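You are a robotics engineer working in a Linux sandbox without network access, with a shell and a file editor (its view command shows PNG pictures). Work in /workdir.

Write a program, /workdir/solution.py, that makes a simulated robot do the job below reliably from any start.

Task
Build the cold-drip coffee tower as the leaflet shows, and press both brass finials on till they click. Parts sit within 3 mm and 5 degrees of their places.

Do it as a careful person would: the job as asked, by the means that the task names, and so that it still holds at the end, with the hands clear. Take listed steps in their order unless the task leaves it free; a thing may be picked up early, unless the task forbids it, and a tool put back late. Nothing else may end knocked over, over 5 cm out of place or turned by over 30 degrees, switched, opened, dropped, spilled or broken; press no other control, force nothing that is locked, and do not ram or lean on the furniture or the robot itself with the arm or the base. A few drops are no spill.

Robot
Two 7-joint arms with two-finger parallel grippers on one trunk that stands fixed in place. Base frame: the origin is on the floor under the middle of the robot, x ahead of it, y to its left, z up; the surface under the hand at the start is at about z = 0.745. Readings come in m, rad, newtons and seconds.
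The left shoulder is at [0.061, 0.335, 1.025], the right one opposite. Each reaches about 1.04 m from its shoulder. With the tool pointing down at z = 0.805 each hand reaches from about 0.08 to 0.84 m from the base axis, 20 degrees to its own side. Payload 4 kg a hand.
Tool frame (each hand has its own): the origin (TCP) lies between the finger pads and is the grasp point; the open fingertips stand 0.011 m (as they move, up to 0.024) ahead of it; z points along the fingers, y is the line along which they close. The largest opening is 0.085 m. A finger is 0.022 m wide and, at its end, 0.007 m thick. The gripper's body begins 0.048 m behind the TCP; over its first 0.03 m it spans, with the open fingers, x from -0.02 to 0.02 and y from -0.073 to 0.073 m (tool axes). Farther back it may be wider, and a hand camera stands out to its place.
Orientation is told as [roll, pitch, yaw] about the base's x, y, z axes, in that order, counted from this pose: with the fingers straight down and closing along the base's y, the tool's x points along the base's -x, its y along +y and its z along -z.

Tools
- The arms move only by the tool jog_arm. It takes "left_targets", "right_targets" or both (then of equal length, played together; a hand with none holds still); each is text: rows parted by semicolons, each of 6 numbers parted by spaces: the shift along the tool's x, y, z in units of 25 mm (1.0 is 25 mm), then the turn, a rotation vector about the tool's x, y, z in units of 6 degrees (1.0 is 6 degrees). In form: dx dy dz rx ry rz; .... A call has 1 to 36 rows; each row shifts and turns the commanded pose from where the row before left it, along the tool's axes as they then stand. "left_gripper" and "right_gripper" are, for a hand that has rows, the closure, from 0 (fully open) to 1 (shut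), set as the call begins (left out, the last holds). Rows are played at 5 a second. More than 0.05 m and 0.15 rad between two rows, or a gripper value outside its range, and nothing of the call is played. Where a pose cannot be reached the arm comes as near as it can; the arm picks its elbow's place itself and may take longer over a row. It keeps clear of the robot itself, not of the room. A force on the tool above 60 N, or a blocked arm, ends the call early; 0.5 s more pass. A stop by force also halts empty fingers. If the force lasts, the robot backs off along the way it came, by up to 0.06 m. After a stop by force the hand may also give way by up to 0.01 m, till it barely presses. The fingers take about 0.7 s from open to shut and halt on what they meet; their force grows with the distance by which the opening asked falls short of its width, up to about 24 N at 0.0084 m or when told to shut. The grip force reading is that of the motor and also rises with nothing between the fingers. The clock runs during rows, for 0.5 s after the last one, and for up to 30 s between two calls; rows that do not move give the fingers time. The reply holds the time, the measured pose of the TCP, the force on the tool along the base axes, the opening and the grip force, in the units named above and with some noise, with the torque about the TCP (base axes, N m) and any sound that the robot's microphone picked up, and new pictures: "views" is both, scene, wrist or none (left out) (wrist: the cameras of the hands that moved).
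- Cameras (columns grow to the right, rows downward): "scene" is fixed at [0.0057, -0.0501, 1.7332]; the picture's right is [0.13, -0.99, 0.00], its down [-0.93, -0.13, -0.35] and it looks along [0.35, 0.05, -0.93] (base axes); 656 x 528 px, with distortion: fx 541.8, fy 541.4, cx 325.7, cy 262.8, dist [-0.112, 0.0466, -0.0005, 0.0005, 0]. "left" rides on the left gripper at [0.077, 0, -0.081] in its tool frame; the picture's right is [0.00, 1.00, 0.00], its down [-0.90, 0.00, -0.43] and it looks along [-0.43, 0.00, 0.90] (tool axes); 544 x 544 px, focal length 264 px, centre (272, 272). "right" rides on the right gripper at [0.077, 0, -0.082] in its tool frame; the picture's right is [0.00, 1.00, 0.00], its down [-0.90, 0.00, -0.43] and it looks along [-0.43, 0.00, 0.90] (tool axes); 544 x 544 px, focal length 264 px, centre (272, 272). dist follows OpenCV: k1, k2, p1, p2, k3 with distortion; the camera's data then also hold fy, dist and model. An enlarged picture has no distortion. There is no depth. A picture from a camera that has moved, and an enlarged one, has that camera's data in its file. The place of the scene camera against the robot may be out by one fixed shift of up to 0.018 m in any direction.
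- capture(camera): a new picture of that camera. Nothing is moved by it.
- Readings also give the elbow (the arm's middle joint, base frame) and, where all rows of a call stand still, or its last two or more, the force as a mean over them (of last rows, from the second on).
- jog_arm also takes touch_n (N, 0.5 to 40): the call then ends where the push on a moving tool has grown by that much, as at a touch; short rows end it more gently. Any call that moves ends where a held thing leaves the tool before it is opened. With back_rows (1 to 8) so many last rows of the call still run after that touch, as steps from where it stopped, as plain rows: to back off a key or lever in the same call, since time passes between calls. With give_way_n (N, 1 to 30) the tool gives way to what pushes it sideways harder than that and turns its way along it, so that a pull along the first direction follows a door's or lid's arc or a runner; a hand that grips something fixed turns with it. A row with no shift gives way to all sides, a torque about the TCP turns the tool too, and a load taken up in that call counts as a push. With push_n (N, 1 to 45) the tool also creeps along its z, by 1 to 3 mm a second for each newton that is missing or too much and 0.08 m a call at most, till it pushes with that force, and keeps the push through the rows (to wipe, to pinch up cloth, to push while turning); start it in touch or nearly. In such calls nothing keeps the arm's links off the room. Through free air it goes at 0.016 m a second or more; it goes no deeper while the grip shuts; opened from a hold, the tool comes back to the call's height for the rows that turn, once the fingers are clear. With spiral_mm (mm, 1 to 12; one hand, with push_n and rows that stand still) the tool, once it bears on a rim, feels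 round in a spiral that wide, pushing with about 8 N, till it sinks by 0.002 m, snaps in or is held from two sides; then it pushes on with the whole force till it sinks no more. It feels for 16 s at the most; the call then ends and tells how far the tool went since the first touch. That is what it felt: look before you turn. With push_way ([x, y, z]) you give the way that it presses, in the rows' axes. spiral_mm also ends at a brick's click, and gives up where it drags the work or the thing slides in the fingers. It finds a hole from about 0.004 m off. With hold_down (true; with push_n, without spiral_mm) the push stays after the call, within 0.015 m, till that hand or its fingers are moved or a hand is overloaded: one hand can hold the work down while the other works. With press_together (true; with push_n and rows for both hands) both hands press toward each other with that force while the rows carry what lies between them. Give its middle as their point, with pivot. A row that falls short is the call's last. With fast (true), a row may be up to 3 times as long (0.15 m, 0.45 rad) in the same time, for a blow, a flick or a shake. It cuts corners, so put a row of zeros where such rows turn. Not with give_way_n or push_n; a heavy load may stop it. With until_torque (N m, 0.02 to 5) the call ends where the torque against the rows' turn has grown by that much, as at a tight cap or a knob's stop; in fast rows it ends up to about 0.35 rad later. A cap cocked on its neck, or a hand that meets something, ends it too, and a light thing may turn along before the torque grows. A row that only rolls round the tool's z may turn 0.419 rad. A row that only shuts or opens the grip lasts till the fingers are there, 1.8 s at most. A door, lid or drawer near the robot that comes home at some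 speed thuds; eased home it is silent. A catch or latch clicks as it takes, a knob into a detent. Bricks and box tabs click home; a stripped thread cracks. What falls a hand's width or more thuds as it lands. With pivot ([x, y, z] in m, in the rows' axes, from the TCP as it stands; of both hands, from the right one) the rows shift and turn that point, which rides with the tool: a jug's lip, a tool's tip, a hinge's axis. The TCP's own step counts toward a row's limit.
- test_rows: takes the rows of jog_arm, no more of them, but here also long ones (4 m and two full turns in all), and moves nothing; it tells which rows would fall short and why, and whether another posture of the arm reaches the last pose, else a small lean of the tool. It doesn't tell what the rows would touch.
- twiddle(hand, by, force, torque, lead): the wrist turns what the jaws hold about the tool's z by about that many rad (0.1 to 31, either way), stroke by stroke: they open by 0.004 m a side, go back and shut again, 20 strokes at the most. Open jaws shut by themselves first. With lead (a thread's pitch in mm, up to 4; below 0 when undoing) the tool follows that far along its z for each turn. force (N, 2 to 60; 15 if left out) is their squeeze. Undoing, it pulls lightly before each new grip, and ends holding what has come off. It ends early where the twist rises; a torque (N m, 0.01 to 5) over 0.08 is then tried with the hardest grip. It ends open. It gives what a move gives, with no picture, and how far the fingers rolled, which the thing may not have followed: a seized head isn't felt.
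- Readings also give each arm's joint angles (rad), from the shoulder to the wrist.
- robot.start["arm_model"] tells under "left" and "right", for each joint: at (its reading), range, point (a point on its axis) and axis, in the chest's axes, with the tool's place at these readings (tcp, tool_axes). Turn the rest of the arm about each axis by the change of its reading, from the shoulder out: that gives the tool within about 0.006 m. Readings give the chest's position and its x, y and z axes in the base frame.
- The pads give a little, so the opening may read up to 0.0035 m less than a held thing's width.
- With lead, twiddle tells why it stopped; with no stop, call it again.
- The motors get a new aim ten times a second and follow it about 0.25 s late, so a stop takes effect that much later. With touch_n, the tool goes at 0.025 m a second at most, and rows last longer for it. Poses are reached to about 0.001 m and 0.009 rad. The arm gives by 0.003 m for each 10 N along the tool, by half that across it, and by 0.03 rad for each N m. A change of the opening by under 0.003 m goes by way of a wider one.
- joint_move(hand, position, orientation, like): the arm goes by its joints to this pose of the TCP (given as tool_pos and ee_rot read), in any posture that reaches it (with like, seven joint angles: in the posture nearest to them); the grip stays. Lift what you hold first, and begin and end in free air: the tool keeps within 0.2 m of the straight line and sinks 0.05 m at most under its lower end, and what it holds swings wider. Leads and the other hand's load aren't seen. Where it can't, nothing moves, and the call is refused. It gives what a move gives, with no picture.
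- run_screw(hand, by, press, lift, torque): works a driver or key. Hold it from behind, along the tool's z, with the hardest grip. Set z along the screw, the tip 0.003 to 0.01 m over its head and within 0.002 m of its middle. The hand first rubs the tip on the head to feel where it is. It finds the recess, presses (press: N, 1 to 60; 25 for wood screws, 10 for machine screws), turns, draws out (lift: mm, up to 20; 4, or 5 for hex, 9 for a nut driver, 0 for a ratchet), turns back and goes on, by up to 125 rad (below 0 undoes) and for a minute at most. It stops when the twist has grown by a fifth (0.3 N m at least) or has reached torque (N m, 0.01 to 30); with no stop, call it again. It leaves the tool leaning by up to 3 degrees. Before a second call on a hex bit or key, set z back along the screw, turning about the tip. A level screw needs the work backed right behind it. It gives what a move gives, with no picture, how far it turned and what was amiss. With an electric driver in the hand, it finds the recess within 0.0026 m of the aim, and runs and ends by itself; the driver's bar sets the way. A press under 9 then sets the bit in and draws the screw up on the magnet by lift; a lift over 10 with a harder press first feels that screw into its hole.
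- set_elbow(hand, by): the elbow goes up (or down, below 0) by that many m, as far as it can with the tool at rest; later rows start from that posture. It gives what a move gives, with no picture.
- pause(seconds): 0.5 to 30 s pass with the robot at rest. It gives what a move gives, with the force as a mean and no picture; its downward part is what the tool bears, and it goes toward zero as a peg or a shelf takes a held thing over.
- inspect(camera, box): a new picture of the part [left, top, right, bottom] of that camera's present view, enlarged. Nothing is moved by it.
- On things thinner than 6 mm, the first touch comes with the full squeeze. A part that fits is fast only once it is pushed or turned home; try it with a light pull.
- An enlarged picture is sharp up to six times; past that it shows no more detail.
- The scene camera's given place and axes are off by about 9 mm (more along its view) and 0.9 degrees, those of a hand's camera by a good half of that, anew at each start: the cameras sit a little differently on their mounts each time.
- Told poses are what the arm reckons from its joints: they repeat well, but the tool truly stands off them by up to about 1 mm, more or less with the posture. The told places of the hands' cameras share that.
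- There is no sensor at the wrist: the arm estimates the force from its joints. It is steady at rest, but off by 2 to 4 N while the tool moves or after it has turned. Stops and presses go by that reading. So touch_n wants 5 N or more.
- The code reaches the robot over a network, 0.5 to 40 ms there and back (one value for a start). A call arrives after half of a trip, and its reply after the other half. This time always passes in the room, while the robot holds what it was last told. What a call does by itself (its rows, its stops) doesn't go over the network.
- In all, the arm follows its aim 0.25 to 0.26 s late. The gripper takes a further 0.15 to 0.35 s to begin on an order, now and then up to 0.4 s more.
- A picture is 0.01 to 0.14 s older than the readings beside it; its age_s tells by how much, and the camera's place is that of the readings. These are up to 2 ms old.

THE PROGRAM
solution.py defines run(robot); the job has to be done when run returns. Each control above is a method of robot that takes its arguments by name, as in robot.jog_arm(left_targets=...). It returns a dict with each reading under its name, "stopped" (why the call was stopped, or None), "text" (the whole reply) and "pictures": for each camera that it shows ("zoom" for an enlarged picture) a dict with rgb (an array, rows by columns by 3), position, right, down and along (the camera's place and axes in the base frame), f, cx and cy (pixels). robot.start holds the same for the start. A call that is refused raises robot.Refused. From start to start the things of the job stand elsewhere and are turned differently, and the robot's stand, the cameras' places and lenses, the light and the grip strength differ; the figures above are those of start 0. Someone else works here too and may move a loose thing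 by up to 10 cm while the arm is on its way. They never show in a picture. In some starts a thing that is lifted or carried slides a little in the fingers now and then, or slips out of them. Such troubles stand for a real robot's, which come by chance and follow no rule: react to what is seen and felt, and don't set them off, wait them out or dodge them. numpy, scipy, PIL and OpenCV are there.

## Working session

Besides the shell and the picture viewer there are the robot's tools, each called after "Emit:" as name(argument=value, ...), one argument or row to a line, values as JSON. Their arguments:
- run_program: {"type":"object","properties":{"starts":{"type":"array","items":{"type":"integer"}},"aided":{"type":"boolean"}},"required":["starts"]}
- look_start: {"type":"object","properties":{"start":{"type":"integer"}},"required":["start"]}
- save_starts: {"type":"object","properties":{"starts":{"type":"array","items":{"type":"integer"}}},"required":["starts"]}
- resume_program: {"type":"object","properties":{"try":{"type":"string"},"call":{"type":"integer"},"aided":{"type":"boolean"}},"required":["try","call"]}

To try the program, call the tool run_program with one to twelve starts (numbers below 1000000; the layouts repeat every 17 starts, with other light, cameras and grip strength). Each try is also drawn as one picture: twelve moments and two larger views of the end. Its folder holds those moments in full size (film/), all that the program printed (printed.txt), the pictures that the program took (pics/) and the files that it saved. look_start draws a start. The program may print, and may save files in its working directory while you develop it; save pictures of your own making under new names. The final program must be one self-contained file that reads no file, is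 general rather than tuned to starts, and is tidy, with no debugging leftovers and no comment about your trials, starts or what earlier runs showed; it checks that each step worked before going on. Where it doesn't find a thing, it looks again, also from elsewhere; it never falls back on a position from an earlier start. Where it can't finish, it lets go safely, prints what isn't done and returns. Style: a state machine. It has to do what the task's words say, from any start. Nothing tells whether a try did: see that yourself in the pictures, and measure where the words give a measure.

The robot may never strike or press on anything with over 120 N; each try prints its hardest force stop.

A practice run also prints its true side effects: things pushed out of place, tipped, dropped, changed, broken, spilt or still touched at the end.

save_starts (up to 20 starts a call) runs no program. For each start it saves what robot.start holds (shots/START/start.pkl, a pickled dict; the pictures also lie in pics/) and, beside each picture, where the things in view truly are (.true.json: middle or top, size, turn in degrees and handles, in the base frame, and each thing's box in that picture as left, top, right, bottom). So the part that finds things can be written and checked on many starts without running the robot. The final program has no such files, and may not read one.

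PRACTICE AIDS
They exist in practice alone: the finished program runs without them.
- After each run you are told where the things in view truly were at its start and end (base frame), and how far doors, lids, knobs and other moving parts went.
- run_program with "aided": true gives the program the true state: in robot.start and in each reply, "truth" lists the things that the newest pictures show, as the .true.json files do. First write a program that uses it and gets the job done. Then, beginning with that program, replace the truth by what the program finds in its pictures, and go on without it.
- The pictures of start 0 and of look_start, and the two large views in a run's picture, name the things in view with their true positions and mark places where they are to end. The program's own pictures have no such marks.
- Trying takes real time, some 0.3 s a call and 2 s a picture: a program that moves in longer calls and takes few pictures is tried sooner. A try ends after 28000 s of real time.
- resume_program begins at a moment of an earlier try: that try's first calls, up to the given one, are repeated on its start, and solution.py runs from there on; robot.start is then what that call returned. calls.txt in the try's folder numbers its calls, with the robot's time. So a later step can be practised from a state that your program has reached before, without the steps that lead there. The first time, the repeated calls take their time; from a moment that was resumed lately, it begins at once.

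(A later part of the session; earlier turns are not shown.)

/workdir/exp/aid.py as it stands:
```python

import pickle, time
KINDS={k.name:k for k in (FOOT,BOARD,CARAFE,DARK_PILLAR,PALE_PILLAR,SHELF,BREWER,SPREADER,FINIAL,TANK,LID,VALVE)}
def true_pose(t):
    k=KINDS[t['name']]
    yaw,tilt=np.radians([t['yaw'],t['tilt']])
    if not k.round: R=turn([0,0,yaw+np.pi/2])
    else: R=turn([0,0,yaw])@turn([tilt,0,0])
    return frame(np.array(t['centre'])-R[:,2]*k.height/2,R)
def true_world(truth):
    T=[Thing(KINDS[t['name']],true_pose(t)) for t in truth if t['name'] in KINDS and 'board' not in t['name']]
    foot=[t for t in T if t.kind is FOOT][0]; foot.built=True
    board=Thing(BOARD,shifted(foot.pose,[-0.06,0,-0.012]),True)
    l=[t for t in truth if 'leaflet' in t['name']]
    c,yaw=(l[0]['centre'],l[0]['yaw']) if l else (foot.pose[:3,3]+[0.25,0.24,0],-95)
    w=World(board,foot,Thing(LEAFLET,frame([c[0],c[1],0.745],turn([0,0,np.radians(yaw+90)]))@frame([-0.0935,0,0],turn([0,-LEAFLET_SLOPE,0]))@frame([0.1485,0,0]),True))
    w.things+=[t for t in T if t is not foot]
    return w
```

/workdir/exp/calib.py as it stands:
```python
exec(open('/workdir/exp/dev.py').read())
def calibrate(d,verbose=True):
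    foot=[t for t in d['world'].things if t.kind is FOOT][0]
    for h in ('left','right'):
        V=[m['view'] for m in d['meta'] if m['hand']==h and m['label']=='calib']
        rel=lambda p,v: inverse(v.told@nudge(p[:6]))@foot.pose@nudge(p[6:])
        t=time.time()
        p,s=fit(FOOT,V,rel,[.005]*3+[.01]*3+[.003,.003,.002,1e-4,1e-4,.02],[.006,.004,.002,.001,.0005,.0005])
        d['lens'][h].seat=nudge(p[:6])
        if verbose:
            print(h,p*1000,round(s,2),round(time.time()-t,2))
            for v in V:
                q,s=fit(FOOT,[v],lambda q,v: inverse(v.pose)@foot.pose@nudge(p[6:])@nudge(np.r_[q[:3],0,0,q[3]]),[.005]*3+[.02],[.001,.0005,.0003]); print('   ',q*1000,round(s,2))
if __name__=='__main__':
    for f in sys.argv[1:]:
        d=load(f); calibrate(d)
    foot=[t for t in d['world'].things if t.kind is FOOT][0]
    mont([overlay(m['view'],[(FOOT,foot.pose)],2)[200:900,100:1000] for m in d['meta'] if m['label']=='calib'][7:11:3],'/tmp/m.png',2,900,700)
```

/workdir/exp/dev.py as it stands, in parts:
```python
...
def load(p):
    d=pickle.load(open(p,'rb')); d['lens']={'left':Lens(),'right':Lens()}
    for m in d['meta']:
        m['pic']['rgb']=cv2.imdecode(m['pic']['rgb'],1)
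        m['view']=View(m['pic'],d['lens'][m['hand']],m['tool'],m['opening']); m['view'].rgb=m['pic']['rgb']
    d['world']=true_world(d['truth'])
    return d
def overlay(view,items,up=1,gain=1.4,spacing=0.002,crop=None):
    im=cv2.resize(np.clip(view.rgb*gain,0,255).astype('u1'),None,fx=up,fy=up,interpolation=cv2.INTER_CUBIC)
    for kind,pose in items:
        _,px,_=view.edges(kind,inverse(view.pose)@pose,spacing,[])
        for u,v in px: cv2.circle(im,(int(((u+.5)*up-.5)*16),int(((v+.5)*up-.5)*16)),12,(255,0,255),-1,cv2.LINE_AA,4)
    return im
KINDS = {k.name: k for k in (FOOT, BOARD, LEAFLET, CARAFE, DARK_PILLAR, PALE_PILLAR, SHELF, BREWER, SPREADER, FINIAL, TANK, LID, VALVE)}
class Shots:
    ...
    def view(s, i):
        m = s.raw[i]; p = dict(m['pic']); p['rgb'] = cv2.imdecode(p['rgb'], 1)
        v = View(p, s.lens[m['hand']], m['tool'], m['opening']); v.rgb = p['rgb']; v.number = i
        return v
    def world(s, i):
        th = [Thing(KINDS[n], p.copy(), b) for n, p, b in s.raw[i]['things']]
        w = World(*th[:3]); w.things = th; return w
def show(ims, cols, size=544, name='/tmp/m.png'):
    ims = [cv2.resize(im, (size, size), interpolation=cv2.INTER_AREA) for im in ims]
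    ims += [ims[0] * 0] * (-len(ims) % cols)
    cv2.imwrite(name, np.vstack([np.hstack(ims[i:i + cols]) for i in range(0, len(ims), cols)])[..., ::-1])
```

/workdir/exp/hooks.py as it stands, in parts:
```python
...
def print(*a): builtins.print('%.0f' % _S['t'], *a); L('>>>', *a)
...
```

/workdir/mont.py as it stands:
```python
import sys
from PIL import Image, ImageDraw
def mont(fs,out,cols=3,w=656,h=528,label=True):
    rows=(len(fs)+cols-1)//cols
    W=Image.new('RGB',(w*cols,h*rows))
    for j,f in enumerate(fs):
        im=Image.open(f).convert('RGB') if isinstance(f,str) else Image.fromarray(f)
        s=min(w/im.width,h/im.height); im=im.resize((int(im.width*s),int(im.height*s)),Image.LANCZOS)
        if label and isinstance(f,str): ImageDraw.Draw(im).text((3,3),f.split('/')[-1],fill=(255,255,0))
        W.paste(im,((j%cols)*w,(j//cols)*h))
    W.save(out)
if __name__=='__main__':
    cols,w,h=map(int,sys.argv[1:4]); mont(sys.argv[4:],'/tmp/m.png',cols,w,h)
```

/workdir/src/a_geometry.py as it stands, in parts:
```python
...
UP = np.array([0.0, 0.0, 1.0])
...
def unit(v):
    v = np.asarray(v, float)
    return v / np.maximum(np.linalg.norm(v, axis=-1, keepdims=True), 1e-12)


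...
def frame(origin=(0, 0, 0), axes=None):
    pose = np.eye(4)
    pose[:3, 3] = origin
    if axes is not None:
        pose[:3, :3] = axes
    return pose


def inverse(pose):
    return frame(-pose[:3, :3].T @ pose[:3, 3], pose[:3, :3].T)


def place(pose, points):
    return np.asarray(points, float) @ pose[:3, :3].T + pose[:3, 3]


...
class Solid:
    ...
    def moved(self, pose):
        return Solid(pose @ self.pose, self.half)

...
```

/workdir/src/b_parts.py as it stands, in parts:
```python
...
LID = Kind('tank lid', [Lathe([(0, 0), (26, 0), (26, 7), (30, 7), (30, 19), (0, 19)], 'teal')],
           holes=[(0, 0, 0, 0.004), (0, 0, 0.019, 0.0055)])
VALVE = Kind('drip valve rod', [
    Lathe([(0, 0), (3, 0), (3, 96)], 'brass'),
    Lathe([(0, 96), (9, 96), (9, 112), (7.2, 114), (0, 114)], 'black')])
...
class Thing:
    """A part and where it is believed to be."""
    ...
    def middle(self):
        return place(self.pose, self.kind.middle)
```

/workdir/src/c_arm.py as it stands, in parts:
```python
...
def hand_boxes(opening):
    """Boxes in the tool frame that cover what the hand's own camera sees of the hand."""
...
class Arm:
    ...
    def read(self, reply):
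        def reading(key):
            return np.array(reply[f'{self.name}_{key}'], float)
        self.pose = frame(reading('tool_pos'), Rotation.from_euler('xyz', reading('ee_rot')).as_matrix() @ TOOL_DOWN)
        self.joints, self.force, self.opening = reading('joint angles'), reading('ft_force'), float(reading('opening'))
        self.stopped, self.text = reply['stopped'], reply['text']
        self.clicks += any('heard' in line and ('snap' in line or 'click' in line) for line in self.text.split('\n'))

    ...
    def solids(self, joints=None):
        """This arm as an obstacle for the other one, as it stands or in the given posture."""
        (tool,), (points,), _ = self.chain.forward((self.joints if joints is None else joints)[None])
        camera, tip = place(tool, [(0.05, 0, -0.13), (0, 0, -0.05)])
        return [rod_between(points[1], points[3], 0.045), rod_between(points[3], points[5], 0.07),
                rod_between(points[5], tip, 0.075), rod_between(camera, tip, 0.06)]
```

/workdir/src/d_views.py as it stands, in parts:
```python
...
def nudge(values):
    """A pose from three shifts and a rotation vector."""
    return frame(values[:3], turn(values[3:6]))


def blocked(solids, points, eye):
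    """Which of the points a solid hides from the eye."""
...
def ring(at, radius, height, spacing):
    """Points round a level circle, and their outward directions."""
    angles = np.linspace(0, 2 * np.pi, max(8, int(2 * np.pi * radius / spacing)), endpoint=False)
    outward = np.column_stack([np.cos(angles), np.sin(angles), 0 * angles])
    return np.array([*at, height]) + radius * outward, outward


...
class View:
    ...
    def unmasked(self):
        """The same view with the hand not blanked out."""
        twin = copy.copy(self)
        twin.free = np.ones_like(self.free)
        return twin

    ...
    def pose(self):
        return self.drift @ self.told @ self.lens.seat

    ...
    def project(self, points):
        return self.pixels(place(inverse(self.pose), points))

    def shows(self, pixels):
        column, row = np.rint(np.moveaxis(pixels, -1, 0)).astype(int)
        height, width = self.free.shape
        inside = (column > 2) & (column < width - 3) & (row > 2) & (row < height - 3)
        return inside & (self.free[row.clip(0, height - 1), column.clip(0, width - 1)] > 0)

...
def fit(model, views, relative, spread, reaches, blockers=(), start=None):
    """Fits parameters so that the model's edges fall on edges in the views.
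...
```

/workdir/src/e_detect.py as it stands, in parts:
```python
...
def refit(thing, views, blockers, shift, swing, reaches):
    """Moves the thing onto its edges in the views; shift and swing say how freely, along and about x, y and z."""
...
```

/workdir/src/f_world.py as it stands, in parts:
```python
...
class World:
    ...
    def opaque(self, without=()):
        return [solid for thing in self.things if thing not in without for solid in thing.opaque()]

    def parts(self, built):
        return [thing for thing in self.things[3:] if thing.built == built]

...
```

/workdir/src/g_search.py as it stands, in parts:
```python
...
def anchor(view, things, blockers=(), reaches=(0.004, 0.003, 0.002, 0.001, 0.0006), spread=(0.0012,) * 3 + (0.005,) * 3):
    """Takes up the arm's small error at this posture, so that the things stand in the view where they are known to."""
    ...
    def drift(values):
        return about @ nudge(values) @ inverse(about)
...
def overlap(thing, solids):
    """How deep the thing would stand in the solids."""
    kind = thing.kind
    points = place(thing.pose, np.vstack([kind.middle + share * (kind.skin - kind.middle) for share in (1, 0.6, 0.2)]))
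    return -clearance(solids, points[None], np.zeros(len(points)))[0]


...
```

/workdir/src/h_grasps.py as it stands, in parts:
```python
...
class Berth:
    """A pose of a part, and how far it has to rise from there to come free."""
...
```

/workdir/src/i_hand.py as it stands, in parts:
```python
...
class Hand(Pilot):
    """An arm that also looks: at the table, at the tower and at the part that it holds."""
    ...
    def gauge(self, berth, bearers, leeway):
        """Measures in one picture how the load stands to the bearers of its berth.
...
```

View /tmp/m.png

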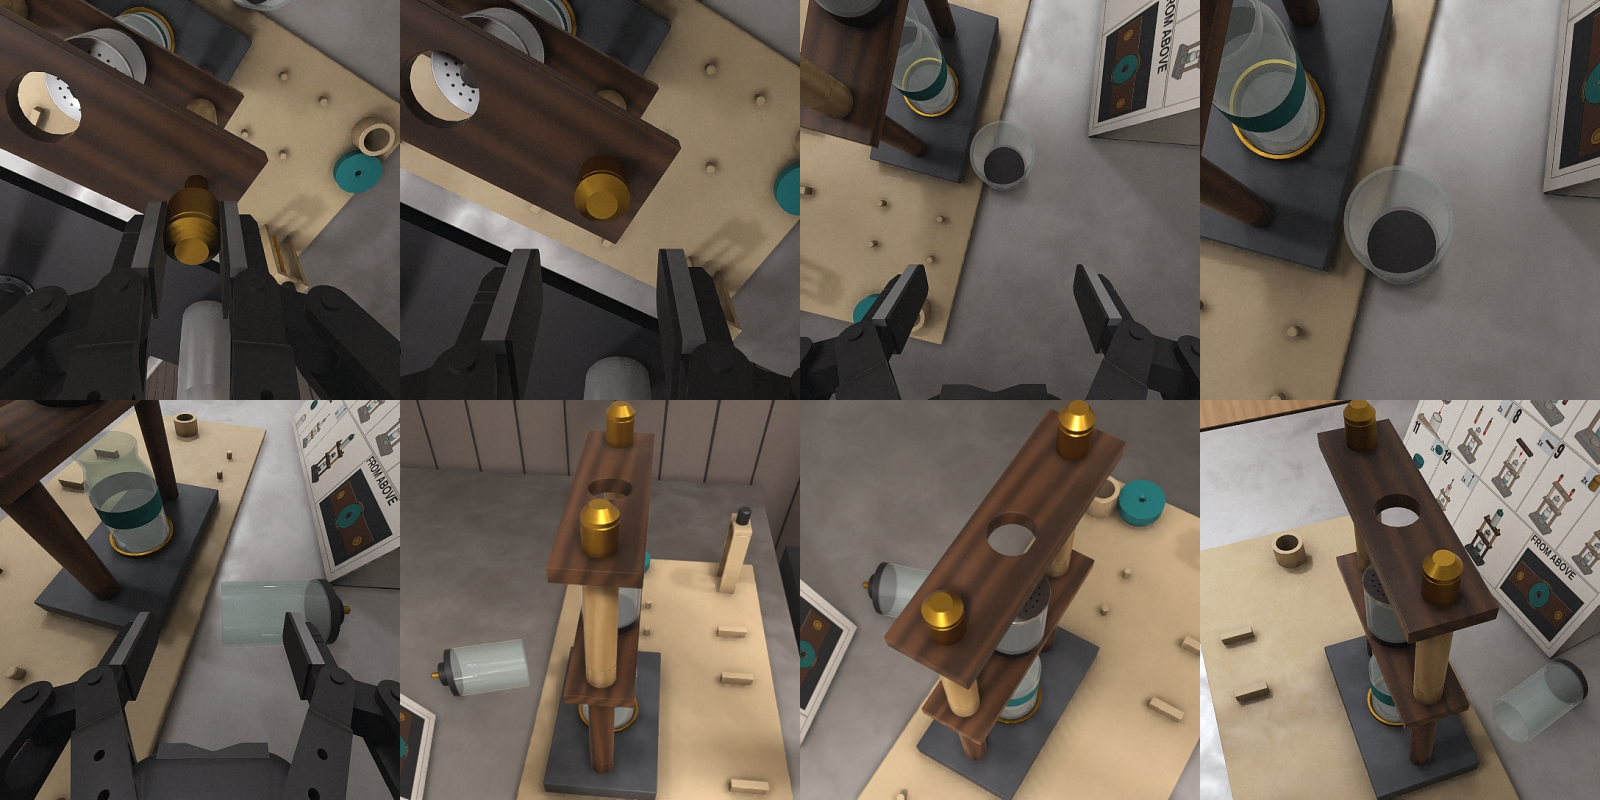

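```bash
cd /workdir && sed -n 412,432p runs/014_start17/calls.txt | cut -c1-220; cat runs/014_start17/printed.txt | cut -c1-300
```

```text
412 763.0 s jog_arm
413 763.9 s jog_arm
414 765.7 s jog_arm
415 767.6 s jog_arm
416 767.6 s inspect
417 773.7 s jog_arm
418 774.0 s test_rows
419 775.7 s jog_arm
420 777.5 s jog_arm
421 779.6 s jog_arm
422 779.6 s inspect
423 780.2 s inspect
424 782.5 s jog_arm
425 782.7 s test_rows
426 784.4 s jog_arm
427 786.2 s jog_arm
428 786.2 s inspect
429 788.2 s test_rows
430 790.1 s jog_arm
431 791.9 s jog_arm
432 793.6 s jog_arm
786 Setback: the tall water tank is no longer where it was
1098 The tower is built and both finials clicked.
```

```bash
cd /workdir && grep -n "" runs/014_start17/log.txt | sed -n '/PLAN 13/,$p' | cut -c1-200; grep -n "" runs/014_start17/log.txt | sed -n '/PLAN 0/,/PLAN 1 /p' | cut -c1-200; cat > /tmp/a.py <<'E'
exec(open('exp/dev.py').read())
S=Shots('014')
ims=[]
idx=[i for i,m in enumerate(S.raw) if m['state']=='seat' and m['things'][m['load']][0] in('carafe','drip valve rod')]
for i in idx:
    m=S.raw[i]; v=S.view(i).unmasked(); k=KINDS[m['things'][m['load']][0]]
    print(i,k.name,[ (t['centre'],t['tilt']) for t in m['truth'] if k.name==t['name']], place(m['tool']@m['hold'],k.middle)*1000)
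    ims.append(overlay(v,[(k,m['tool']@m['hold'])]))
show(ims,3,520)
E
python3 /tmp/a.py
```

```text
144:  987 PLAN 13 drip valve rod [0.286, -0.314, 0.816] right (45.0, False) cost 6.6 150/44 89/45 bearers 2 cpu 5 call 555
145: 1000   identify #114 0.43 tilt 0
146: 1000   confirm True [ 0.7  0.7 -0.2] err [2.  1.8 0.2] tilt 0/0
147: 1011   identify #115 0.44 tilt 0
148: 1011   confirm True [ 0.6  0.8 -0.2] err [1.8 1.9 0.2] tilt 0/0
149: 1034   gauge #116 slid [-1.8 -0.4  0.7] 1.0 deg drift [ 1.6 -1.9 -1.5] to go [   0.4    1.4 -120.5] err [-0.8  6.1  2.9] tilt 1/1
150: 1036   gauge #117 slid [-1.7  2.1  0.4] 0.4 deg drift [ 0.2 -1.2 -1.9] to go [  1.   -1.5 -99.7] err [-1.1  8.5  2.8] tilt 1/1
151: 1040   down [ 0.   0.1 95.3] F [ 1.5 -1.8  0.9] open 17.6 
152: 1042   gauge #118 slid [-1.5  0.9  0.3] 0.3 deg drift [ 0.3 -1.1 -1.6] to go [  -0.1    0.7 -100.4] err [-0.8  6.9  1.8] tilt 1/1
153: 1045   down [ 0.2 -0.  95.6] F [0.1 0.  0.8] open 17.6 
154: 1047   gauge #119 slid [-1.6  1.1  0. ] 0.3 deg drift [ 0.3 -1.2 -1.5] to go [ -0.1  -0.2 -99.9] err [-1.2  7.6  2.3] tilt 0/1
155: 1061   down [-0.3  1.6 -0.8] F [ 0.8  0.3 -0.3] open 17.6 
156: 1065   misfit drip valve rod [120] 0.45 [-0.1  1.3 -0.8] 0.7 err [0.4 3.2 0.9] tilt 0/0
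157: 1065 VERIFY call 601
158: 1090   misfit drip valve rod [121, 122, 123, 124] 0.33 [ 0.4 -0.9  0.5] 0.3 err [0.4 3.2 0.9] tilt 0/0
159: 1090   misfit brass finial [121, 122, 123, 124] 0.24 [-0.3  0.2 -0.1] 1.7 err [1.3 2.2 0.4] tilt 0/0
160: 1090   misfit brass finial [121, 122, 123, 124] 0.23 [-0.7 -0.   0.3] 1.3 err [1.4 2.2 0.4] tilt 0/0
161: 1090   misfit drip spreader [121, 122, 123, 124] 0.66 [-0.9 -1.8  0.2] 1.3 err [2.4 3.2 1.9] tilt 0/0
162: 1090   misfit carafe [121, 122, 123, 124] 0.43 [ 0.7 -0.2  1.3] 1.4 err [0.4 2.2 1.4] tilt 0/0
163: 1090 FINISH call 623
164: 1098 >>> The tower is built and both finials clicked.
165: 1098 END calls 627 shots 125 cpu 281
9:  101 PLAN 0 carafe [0.508, 0.277, 0.808] left (45.0, True) cost 4.2 -104/44 29/45 bearers 1 cpu 3 call 80
10:  144   identify #21 0.12 tilt 1
11:  144   confirm True [ 0.2 -0.8  0. ] err [1.1 1.9 0.7] tilt 0/0
12:  148   identify #22 0.11 tilt 0
13:  148   confirm True [ 0.2 -0.8 -0. ] err [1.1 1.9 0.7] tilt 0/0
14:  171   gauge #23 slid [ -1.4  -1.  -10.1] 0.6 deg drift [2.2 2.4 0.6] to go [ -1.5  -1.3 -20.4] err [-3.4 -1.9 -9.8] tilt 1/0
15:  172   gauge #24 slid [-1.1 -0.9 -0.4] 0.1 deg drift [2.4 2.6 0.4] to go [-1.3 -0.2 -8.9] err [ -2.6  -2.2 -10.1] tilt 0/0
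16:  178   down [-0.7 -0.5 -8.9] F [ 1.6 -1.3  1.3] open 58.4 NO TOUCH
17:  181   misfit carafe [25] 0.32 [ 0.2 -0.7 -0.1] 1.3 err [0.4 2.2 1.4] tilt 0/0
18:  181 PLAN 1 long dark pillar [0.491, 0.137, 0.833] right (52.5, True) cost 3.5 120/52 -15/52 bearers 1 cpu 6 call 115
23 carafe [([0.449, -0.022, 0.858], 0)] [446.94 -22.89 858.33]
24 carafe [([0.448, -0.023, 0.847], 0)] [446.54 -24.29 837.32]
116 drip valve rod [([0.445, -0.029, 1.21], 1)] [ 446.05  -22.52 1212.2 ]
117 drip valve rod [([0.446, -0.027, 1.19], 1)] [ 446.58  -20.57 1192.4 ]
118 drip valve rod [([0.447, -0.03, 1.191], 1)] [ 447.68  -23.98 1192.44]
119 drip valve rod [([0.447, -0.029, 1.19], 1)] [ 447.44  -22.5  1192.33]
```

View /tmp/m.png

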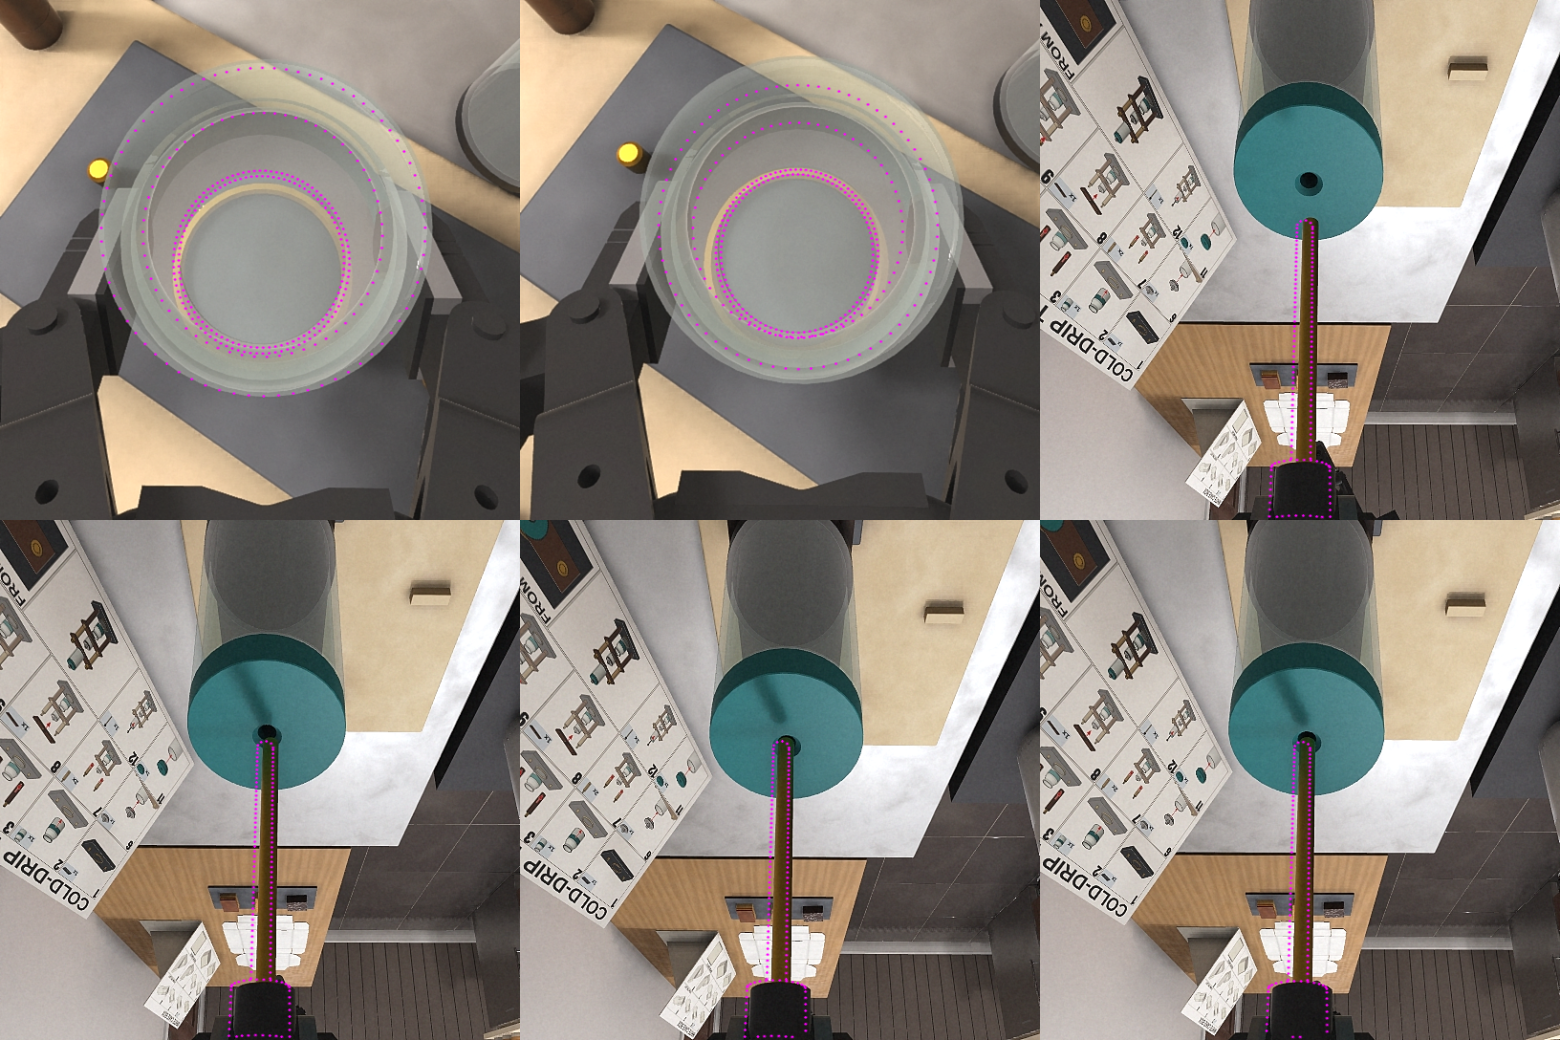

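```bash
cd /workdir && cat > /tmp/a.py <<'E'
exec(open('exp/dev.py').read())
S=Shots('014')
ims=[]
for i in (116,117,118):
    m=S.raw[i]; v=S.view(i).unmasked(); k=VALVE
    c=v.project(place(m['tool']@m['hold'],(0,0,0))).astype(int)
    ims.append(cv2.resize(np.clip(v.rgb[c[1]-60:c[1]+40,c[0]-50:c[0]+50]*1.8,0,255).astype('u1'),(500,500),interpolation=cv2.INTER_CUBIC))
for i in (114,115,113):
    m=S.raw[i]; v=S.view(i).unmasked()
    th=[t for t in m['things'] if t[0]==VALVE.name][0]
    c=v.project(place(th[1],(0,0,0))).astype(int); print(c)
    ims.append(np.clip(v.rgb*1.5,0,255).astype('u1'))
show(ims,3,500)
E
python3 /tmp/a.py
```

```text
[297 275]
[316 244]
[272 198]
```

View /tmp/m.png

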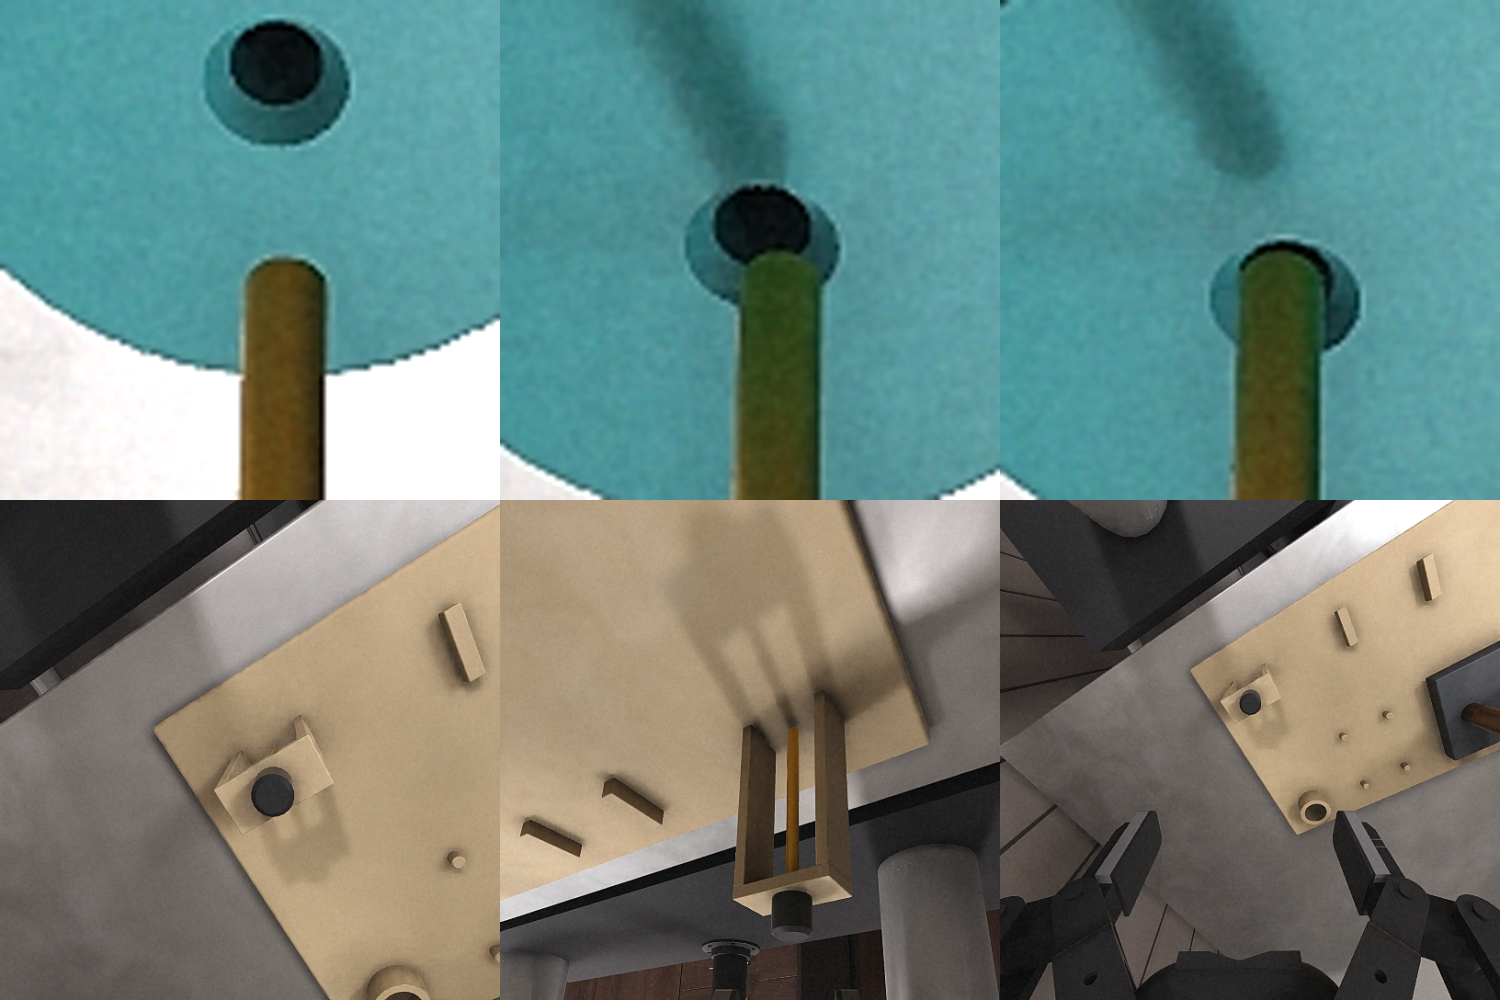

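```bash
cd /workdir && cat > /tmp/a.py <<'E'
exec(open('exp/dev.py').read())
c=[]
for run in ('014','013_start35','013_start5','013_start53','013_start71','013_start17'):
  try: S=Shots(run)
  except Exception as e: print(run,e); continue
  for i,m in enumerate(S.raw):
    if not m['things']: continue
    for n,p,b in m['things']:
        if n==VALVE.name and not(m['load'] and m['things'][m['load']][0]==n):
            pic=m['pic']; eye=np.array(pic['position']); r=eye-p[:3,3]; d=np.linalg.norm(r)
            ang=np.degrees(np.arccos(r[2]/d))
            if ang>48: c.append((pic['f']/d*(ang/60)**3,ang,S,i,p))
c.sort(key=lambda x:-x[0]); ims=[]
for s,ang,S,i,p in c:
    v=S.view(i); px=v.project(p[:3,3])
    if not v.shows(px[None])[0] or blocked(S.world(i).opaque()[:12],p[None,:3,3]+UP*0.003,v.pose[:3,3])[0]: continue
    h=int(0.015*v.f/np.linalg.norm(v.pose[:3,3]-p[:3,3])); x,y=px.astype(int); print(i,ang,h)
    if min(x,y)<h: continue
    ims.append(cv2.resize(np.clip(v.rgb[y-h:y+h,x-h:x+h]*1.8,0,255).astype('u1'),(300,300),interpolation=cv2.INTER_CUBIC))
    if len(ims)==8: break
show(ims,4,300)
E
python3 /tmp/a.py; ls runs/00*/pics | head -40; grep -n "VALVE\|valve" exp/dims.py exp/asm2.py | head
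```

```text
123 48.72108166534747 22
124 48.9443386752423 22
121 48.781860127654284 22
122 49.02857024139638 21
runs/002_start12/pics:
000_left.json
000_left.png
000_right.json
000_right.png
000_scene.json
000_scene.png
001_zoom.json
001_zoom.png
002_zoom.json
002_zoom.png
003_zoom.json
003_zoom.png
004_zoom.json
004_zoom.png
005_zoom.json
005_zoom.png
006_zoom.json
006_zoom.png
007_zoom.json
007_zoom.png

runs/003_start7/pics:
000_left.json
000_left.png
000_right.json
000_right.png
000_scene.json
000_scene.png
001_zoom.json
001_zoom.png
002_zoom.json
002_zoom.png
003_zoom.json
003_zoom.png
004_zoom.json
004_zoom.png
005_zoom.json
005_zoom.png
006_zoom.json
exp/dims.py:13:'drip valve rod':(lambda rs,z0,r,z1,rt:Kind('',[Lathe([(0,0),(rs,0),(rs,z0)],'x'),Lathe([(0,z0),(r,z0),(r,z1),(rt,114),(0,114)],'x')]),[3,96,9,111,6]),
exp/asm2.py:2: (PALE_PILLAR,75,155,16),(PALE_PILLAR,-75,155,16),(SHELF,0,255,26),(FINIAL,75,265,16),(FINIAL,-75,265,16),(TANK,0,241,24),(LID,0,353,7),(VALVE,0,276,96)]
exp/asm2.py:19:        T=W.foot.pose@frame((0,y/1000,z/1000)); lift=0.11 if kind is VALVE else 0.04; depth/=1000
exp/asm2.py:43:        a.move([shifted(leave,-UP*0.003)],step=0.003 if kind is VALVE else 0.001,touch_n=6); log(a,'down',best.leave)
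exp/asm2.py:49:            a.move([shifted(best.leave,-UP*0.003)],step=0.003 if kind is VALVE else 0.001,touch_n=6); log(a,'down2',best.leave)
```

View /tmp/m.png

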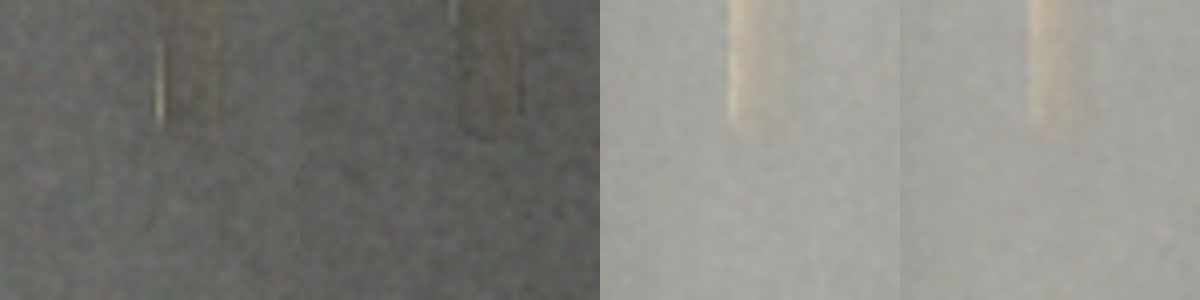

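```bash
cd /workdir && cat > /tmp/a.py <<'E'
exec(open('exp/dev.py').read())
S=Shots('014')
ims=[]
for i in (115,121,122,123,124):
    v=S.view(i); W=S.world(i); t=[t for t in W.things if t.kind is VALVE][0]
    fx=[W.foot,W.board]+[p for p in W.parts(True) if p is not t]
    anchor(v,fx)
    refit(t,[v],W.opaque([t]),(0.003,0.003,0.0003),0.02,(0.003,0.002,0.001,0.0006))
    p=t.pose; eye=v.pose[:3,3]; r=eye-p[:3,3]; ang=np.arccos(r[2]/np.linalg.norm(r))
    px=v.project(p[:3,3]); h=int(0.010*v.f/np.linalg.norm(r)); x,y=px.astype(int)
    im=cv2.resize(np.clip(v.rgb[y-h:y+h,x-h:x+h]*1.8,0,255).astype('u1'),(300,300),interpolation=cv2.INTER_CUBIC)
    for z,col in((0,(255,0,255)),(0.003,(0,255,0))):
        for q in v.project(place(p,ring((0,0),0.003,z,0.001)[0])):
            u=(q-(x-h,y-h)+.5)*150/h; cv2.circle(im,tuple(u.astype(int).tolist()),1,col,-1)
    ims.append(im); print(i,np.degrees(ang))
show(ims,5,300)
E
python3 /tmp/a.py
```

```text
115 45.550380778018486
121 49.01984473136412
122 49.23283568051053
123 48.1920538211676
124 48.50435793213469
```

View /tmp/m.png

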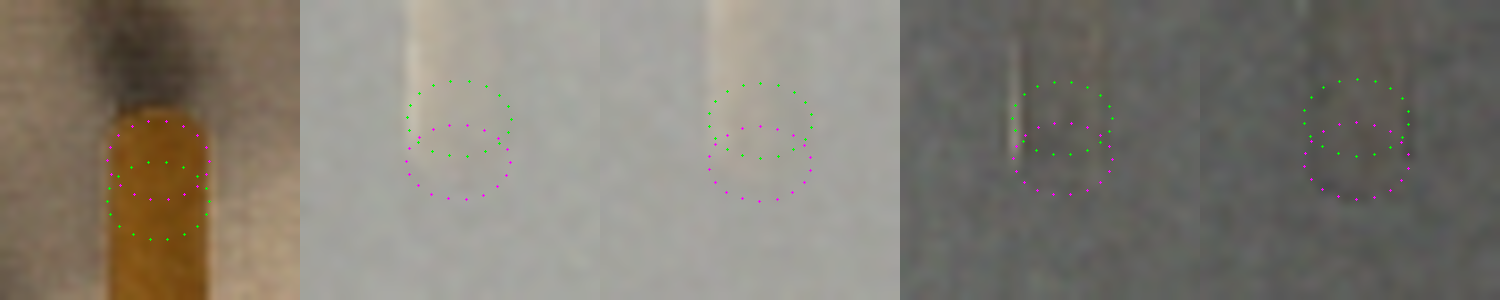

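```bash
cd /workdir && cat >> exp/dev.py <<'E'
class FakeArm: pass
def replay_gauge(S, i, leeway=0.002, hold=None):
    """Runs Hand.gauge on the saved shot i."""
    m = S.raw[i]; W = S.world(i); v = S.view(i)
    h = Hand.__new__(Hand); h.world = W; h.load = W.things[m['load']]; h.hold = m['hold'].copy() if hold is None else hold
    h.arm = FakeArm(); h.arm.pose = m['tool']; h.arm.opening = m['opening']; h.shoot = lambda pts=None: v
    goal = Berth(*m['goal']); th = Thing(h.load.kind, goal.pose)
    bearers = [t for t in [W.foot] + W.parts(True) if overlap(th, t.solids()) > -0.002]
    r = h.gauge(goal, bearers, leeway)
    return r, h, v, bearers
def true_of(m, kind, near):
    c = [t for t in m['truth'] if t['name'] == kind.name]
    return np.array(min(c, key=lambda t: np.linalg.norm(t['centre'] - near))['centre']) if c else np.full(3, np.nan)
E
cat > /tmp/a.py <<'E'
exec(open('exp/dev.py').read())
S=Shots('014')
ims=[]
for i in (117,118,119):
    r,h,v,b=replay_gauge(S,i)
    m=S.raw[i]
    print(i,(r-m['tool'])[:3,3]*1000,[x.kind.name for x in b], 'lid true',true_of(m,LID,0),'berth',[x.middle()*1000 for x in b], 'lid in arm frame',[place(inverse(v.drift),x.middle())*1000 for x in b],'rod',h.load.middle()*1000,true_of(m,VALVE,0), h.load.pose[:3,3]*1000)
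    u=v.unmasked()
    im=overlay(u,[(x.kind,x.pose) for x in b]+[(VALVE,v.drift@h.load.pose)],up=3)
    c=(u.project(v.drift[:3,:3]@h.load.pose[:3,3]+v.drift[:3,3])*3).astype(int)
    ims.append(im[c[1]-400:c[1]+200,c[0]-300:c[0]+300])
show(ims,3,600)
E
python3 /tmp/a.py
```

```text
Traceback (most recent call last):
  File "/tmp/a.py", line 7, in <module>
    print(i,(r-m['tool'])[:3,3]*1000,[x.kind.name for x in b], 'lid true',true_of(m,LID,0),'berth',[x.middle()*1000 for x in b], 'lid in arm frame',[place(inverse(v.drift),x.middle())*1000 for x in b],'rod',h.load.middle()*1000,true_of(m,VALVE,0), h.load.pose[:3,3]*1000)
                                                                          ~~~~~~~^^^^^^^^^
  File "<string>", line 47, in true_of
  File "<string>", line 47, in <lambda>
TypeError: unsupported operand type(s) for -: 'list' and 'int'
```

View /tmp/m.png

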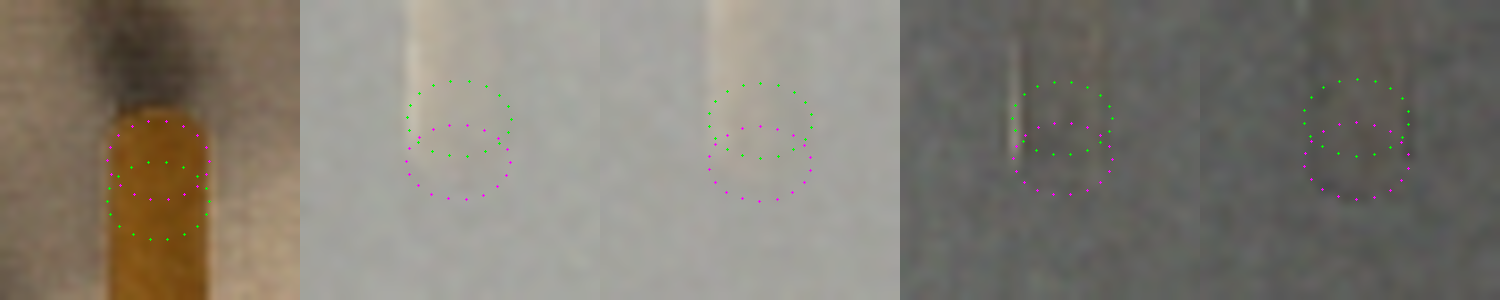

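```bash
cd /workdir && sed -i "s/np.linalg.norm(t\['centre'\] - near))\['centre'\]) if c/np.linalg.norm(np.array(t['centre']) - near))['centre']) if c/" exp/dev.py && python3 /tmp/a.py
```

```text
117 [  0.97  -1.53 -99.67] ['tank lid', 'tall water tank'] lid true [ 0.45 -0.02  1.12] berth [array([ 446.35,  -22.79, 1120.42]), array([ 446.35,  -22.79, 1058.42])] lid in arm frame [array([ 446.11,  -21.52, 1122.33]), array([ 446.18,  -21.7 , 1060.33])] rod [ 444.87  -18.48 1192.78] [ 0.45 -0.03  1.19] [ 444.69  -17.32 1135.79]
118 [  -0.1     0.71 -100.35] ['tank lid', 'tall water tank'] lid true [ 0.45 -0.02  1.12] berth [array([ 446.35,  -22.79, 1120.42]), array([ 446.35,  -22.79, 1058.42])] lid in arm frame [array([ 446.07,  -21.54, 1122.03]), array([ 446.12,  -21.76, 1060.03])] rod [ 446.19  -23.06 1192.78] [ 0.45 -0.03  1.19] [ 446.23  -23.85 1135.78]
119 [ -0.08  -0.21 -99.87] ['tank lid', 'tall water tank'] lid true [ 0.45 -0.02  1.12] berth [array([ 446.35,  -22.79, 1120.42]), array([ 446.35,  -22.79, 1058.42])] lid in arm frame [array([ 445.98,  -21.53, 1121.96]), array([ 446.05,  -21.74, 1059.96])] rod [ 445.84  -21.36 1192.34] [ 0.45 -0.03  1.19] [ 445.7   -21.51 1135.34]
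```

View /tmp/m.png

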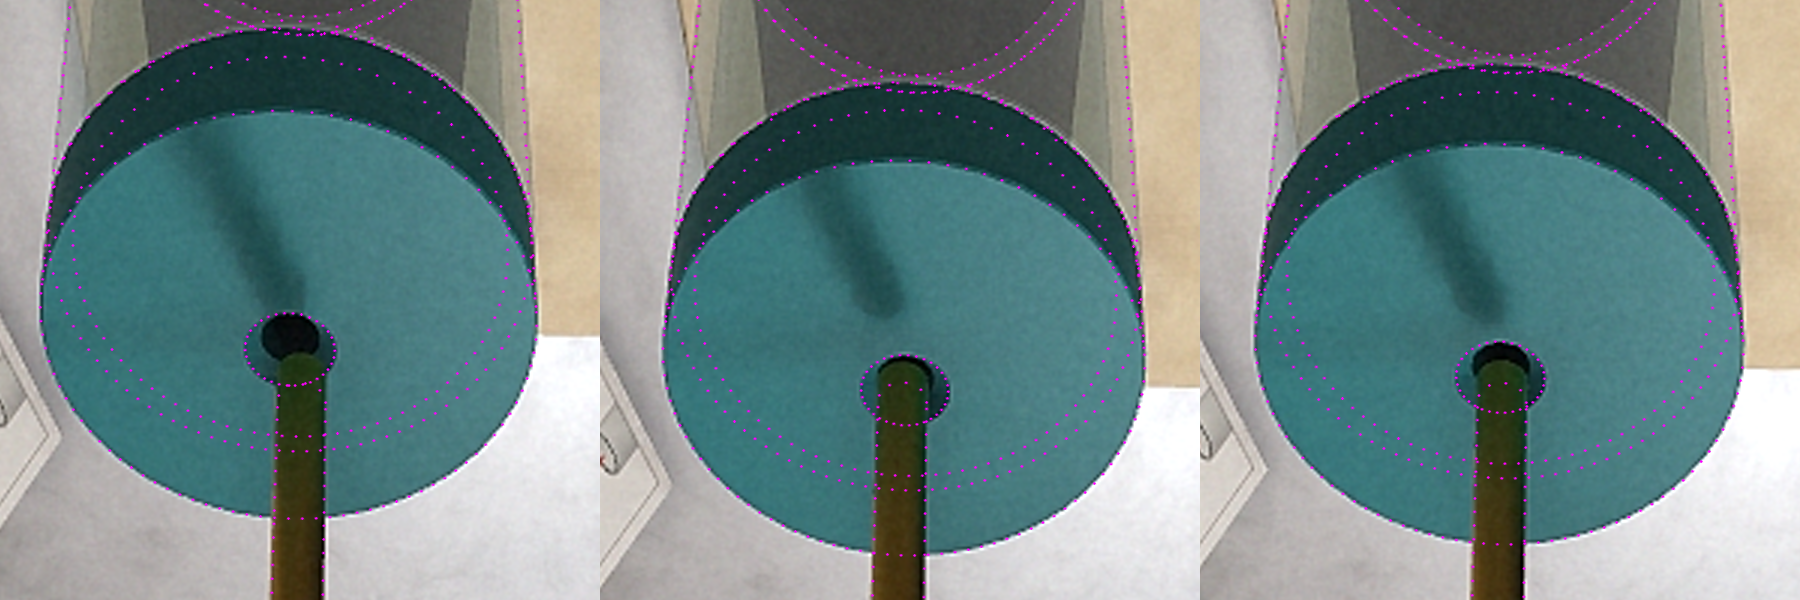

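```bash
cd /workdir && cat > /tmp/a.py <<'E'
exec(open('exp/dev.py').read())
S=Shots('014')
for i in (116,117,118,119):
    m=S.raw[i]; W=S.world(i); view=S.view(i); load=W.things[m['load']]; tool=m['tool']
    closing = unit(tool[:3, 1] * (1, 1, 0))
    level = frame(tool[:3, 3], np.column_stack([np.cross(closing, UP), closing, UP]))
    blockers = W.opaque([load]) + [solid.moved(tool) for solid in hand_boxes(m['opening'])]
    def pose(values): return level @ nudge(values) @ inverse(level) @ tool @ m['hold']
    for tilt in (-0.04,-0.02,0,0.02,0.04):
      for sp in (0.015,0.03):
        values, support = fit(load.kind, [view.unmasked()], lambda values, _: inverse(view.pose) @ pose(values),(0.002, 0.0005, 0.003, 0.005, sp, 0.005),(0.0022, 0.0015, 0.001, 0.0005, 0.0003), blockers,(0,0,0,0,tilt,0))
        print(i,tilt,sp,values*1000,'%.3f'%support,pose(values)[:3,3]*1000)
E
python3 /tmp/a.py
```

```text
116 -0.04 0.015 [ 0.66  1.28  0.8   8.08 14.84  1.19] 0.890 [ 443.84  -23.43 1155.87]
116 -0.04 0.03 [ 1.38  1.25  0.67  8.33 20.51  1.14] 0.896 [ 443.84  -23.42 1155.69]
116 -0.02 0.015 [ 0.66  1.28  0.81  8.08 14.86  1.19] 0.890 [ 443.84  -23.43 1155.87]
116 -0.02 0.03 [ 1.38  1.25  0.67  8.32 20.49  1.14] 0.896 [ 443.84  -23.42 1155.7 ]
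116 0 0.015 [ 0.66  1.28  0.81  8.08 14.88  1.19] 0.890 [ 443.84  -23.43 1155.87]
116 0 0.03 [ 1.38  1.25  0.68  8.32 20.52  1.14] 0.896 [ 443.84  -23.42 1155.7 ]
116 0.02 0.015 [ 0.66  1.28  0.81  8.08 14.89  1.19] 0.890 [ 443.84  -23.43 1155.87]
116 0.02 0.03 [ 1.38  1.25  0.67  8.33 20.51  1.14] 0.896 [ 443.84  -23.42 1155.7 ]
116 0.04 0.015 [ 0.66  1.28  0.81  8.08 14.9   1.19] 0.890 [ 443.84  -23.43 1155.87]
116 0.04 0.03 [ 1.38  1.25  0.67  8.32 20.51  1.14] 0.896 [ 443.84  -23.42 1155.7 ]
117 -0.04 0.015 [ 1.81  1.31  0.31  5.7  -5.25  1.31] 0.922 [ 444.69  -17.19 1135.79]
117 -0.04 0.03 [ 1.55  1.32  0.35  5.63 -7.84  1.34] 0.913 [ 444.69  -17.12 1135.86]
117 -0.02 0.015 [ 1.81  1.31  0.31  5.69 -5.24  1.31] 0.922 [ 444.69  -17.18 1135.79]
117 -0.02 0.03 [ 1.55  1.32  0.35  5.63 -7.82  1.34] 0.913 [ 444.69  -17.12 1135.86]
117 0 0.015 [ 1.77  1.31  0.33  5.72 -4.44  1.31] 0.920 [ 444.69  -17.32 1135.79]
117 0 0.03 [ 1.55  1.32  0.35  5.64 -7.77  1.34] 0.912 [ 444.69  -17.13 1135.86]
117 0.02 0.015 [ 1.78  1.31  0.33  5.7  -4.43  1.31] 0.921 [ 444.69  -17.32 1135.79]
117 0.02 0.03 [ 1.55  1.32  0.35  5.64 -7.76  1.34] 0.912 [ 444.69  -17.13 1135.86]
117 0.04 0.015 [ 1.77  1.31  0.33  5.72 -4.34  1.31] 0.920 [ 444.69  -17.34 1135.79]
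117 0.04 0.03 [ 1.55  1.32  0.35  5.63 -7.42  1.33] 0.922 [ 444.69  -17.17 1135.85]
118 -0.04 0.015 [ 1.31  1.17  0.24  4.37 -1.64  1.02] 0.915 [ 446.27  -23.15 1135.7 ]
118 -0.04 0.03 [ 1.14  1.18  0.57  5.22 26.76  0.96] 0.903 [ 446.14  -26.88 1135.85]
118 -0.02 0.015 [1.11 1.17 0.33 4.57 1.13 1.  ] 0.911 [ 446.24  -23.69 1135.77]
118 -0.02 0.03 [ 1.14  1.18  0.55  5.25 24.9   0.97] 0.903 [ 446.14  -26.65 1135.84]
118 0 0.015 [1.06 1.17 0.35 4.65 1.94 0.99] 0.907 [ 446.23  -23.85 1135.78]
118 0 0.03 [ 1.14  1.18  0.55  5.25 24.69  0.97] 0.903 [ 446.14  -26.62 1135.84]
118 0.02 0.015 [ 0.42  1.19  0.65  5.14 13.74  0.99] 0.897 [ 446.15  -25.97 1136.  ]
118 0.02 0.03 [ 1.14  1.18  0.55  5.24 24.97  0.97] 0.903 [ 446.14  -26.66 1135.84]
118 0.04 0.015 [1.03 1.17 0.36 4.68 2.33 0.99] 0.905 [ 446.23  -23.92 1135.79]
118 0.04 0.03 [ 1.14  1.18  0.58  5.3  27.72  0.97] 0.904 [ 446.13  -27.01 1135.86]
119 -0.04 0.015 [ 1.21  1.2  -0.01  5.68 -0.54  1.1 ] 0.923 [ 445.71  -21.33 1135.32]
119 -0.04 0.03 [ 1.18  1.22  0.26  6.38 25.37  1.05] 0.907 [ 445.59  -24.62 1135.4 ]
119 -0.02 0.015 [ 1.21  1.2  -0.01  5.7  -0.37  1.1 ] 0.923 [ 445.71  -21.35 1135.33]
119 -0.02 0.03 [ 1.17  1.22  0.26  6.38 25.36  1.05] 0.907 [ 445.59  -24.62 1135.4 ]
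119 0 0.015 [1.17 1.2  0.02 5.71 0.59 1.08] 0.918 [ 445.7   -21.51 1135.34]
119 0 0.03 [ 1.16  1.22  0.26  6.38 25.32  1.05] 0.907 [ 445.59  -24.62 1135.41]
119 0.02 0.015 [ 0.29  1.24  0.43  6.26 18.09  1.09] 0.900 [ 445.59  -24.59 1135.62]
119 0.02 0.03 [ 1.17  1.22  0.26  6.38 25.36  1.05] 0.907 [ 445.59  -24.62 1135.4 ]
119 0.04 0.015 [ 0.28  1.24  0.43  6.23 18.    1.09] 0.900 [ 445.59  -24.59 1135.62]
119 0.04 0.03 [ 1.15  1.21  0.27  6.4  25.25  1.04] 0.907 [ 445.59  -24.63 1135.41]
```

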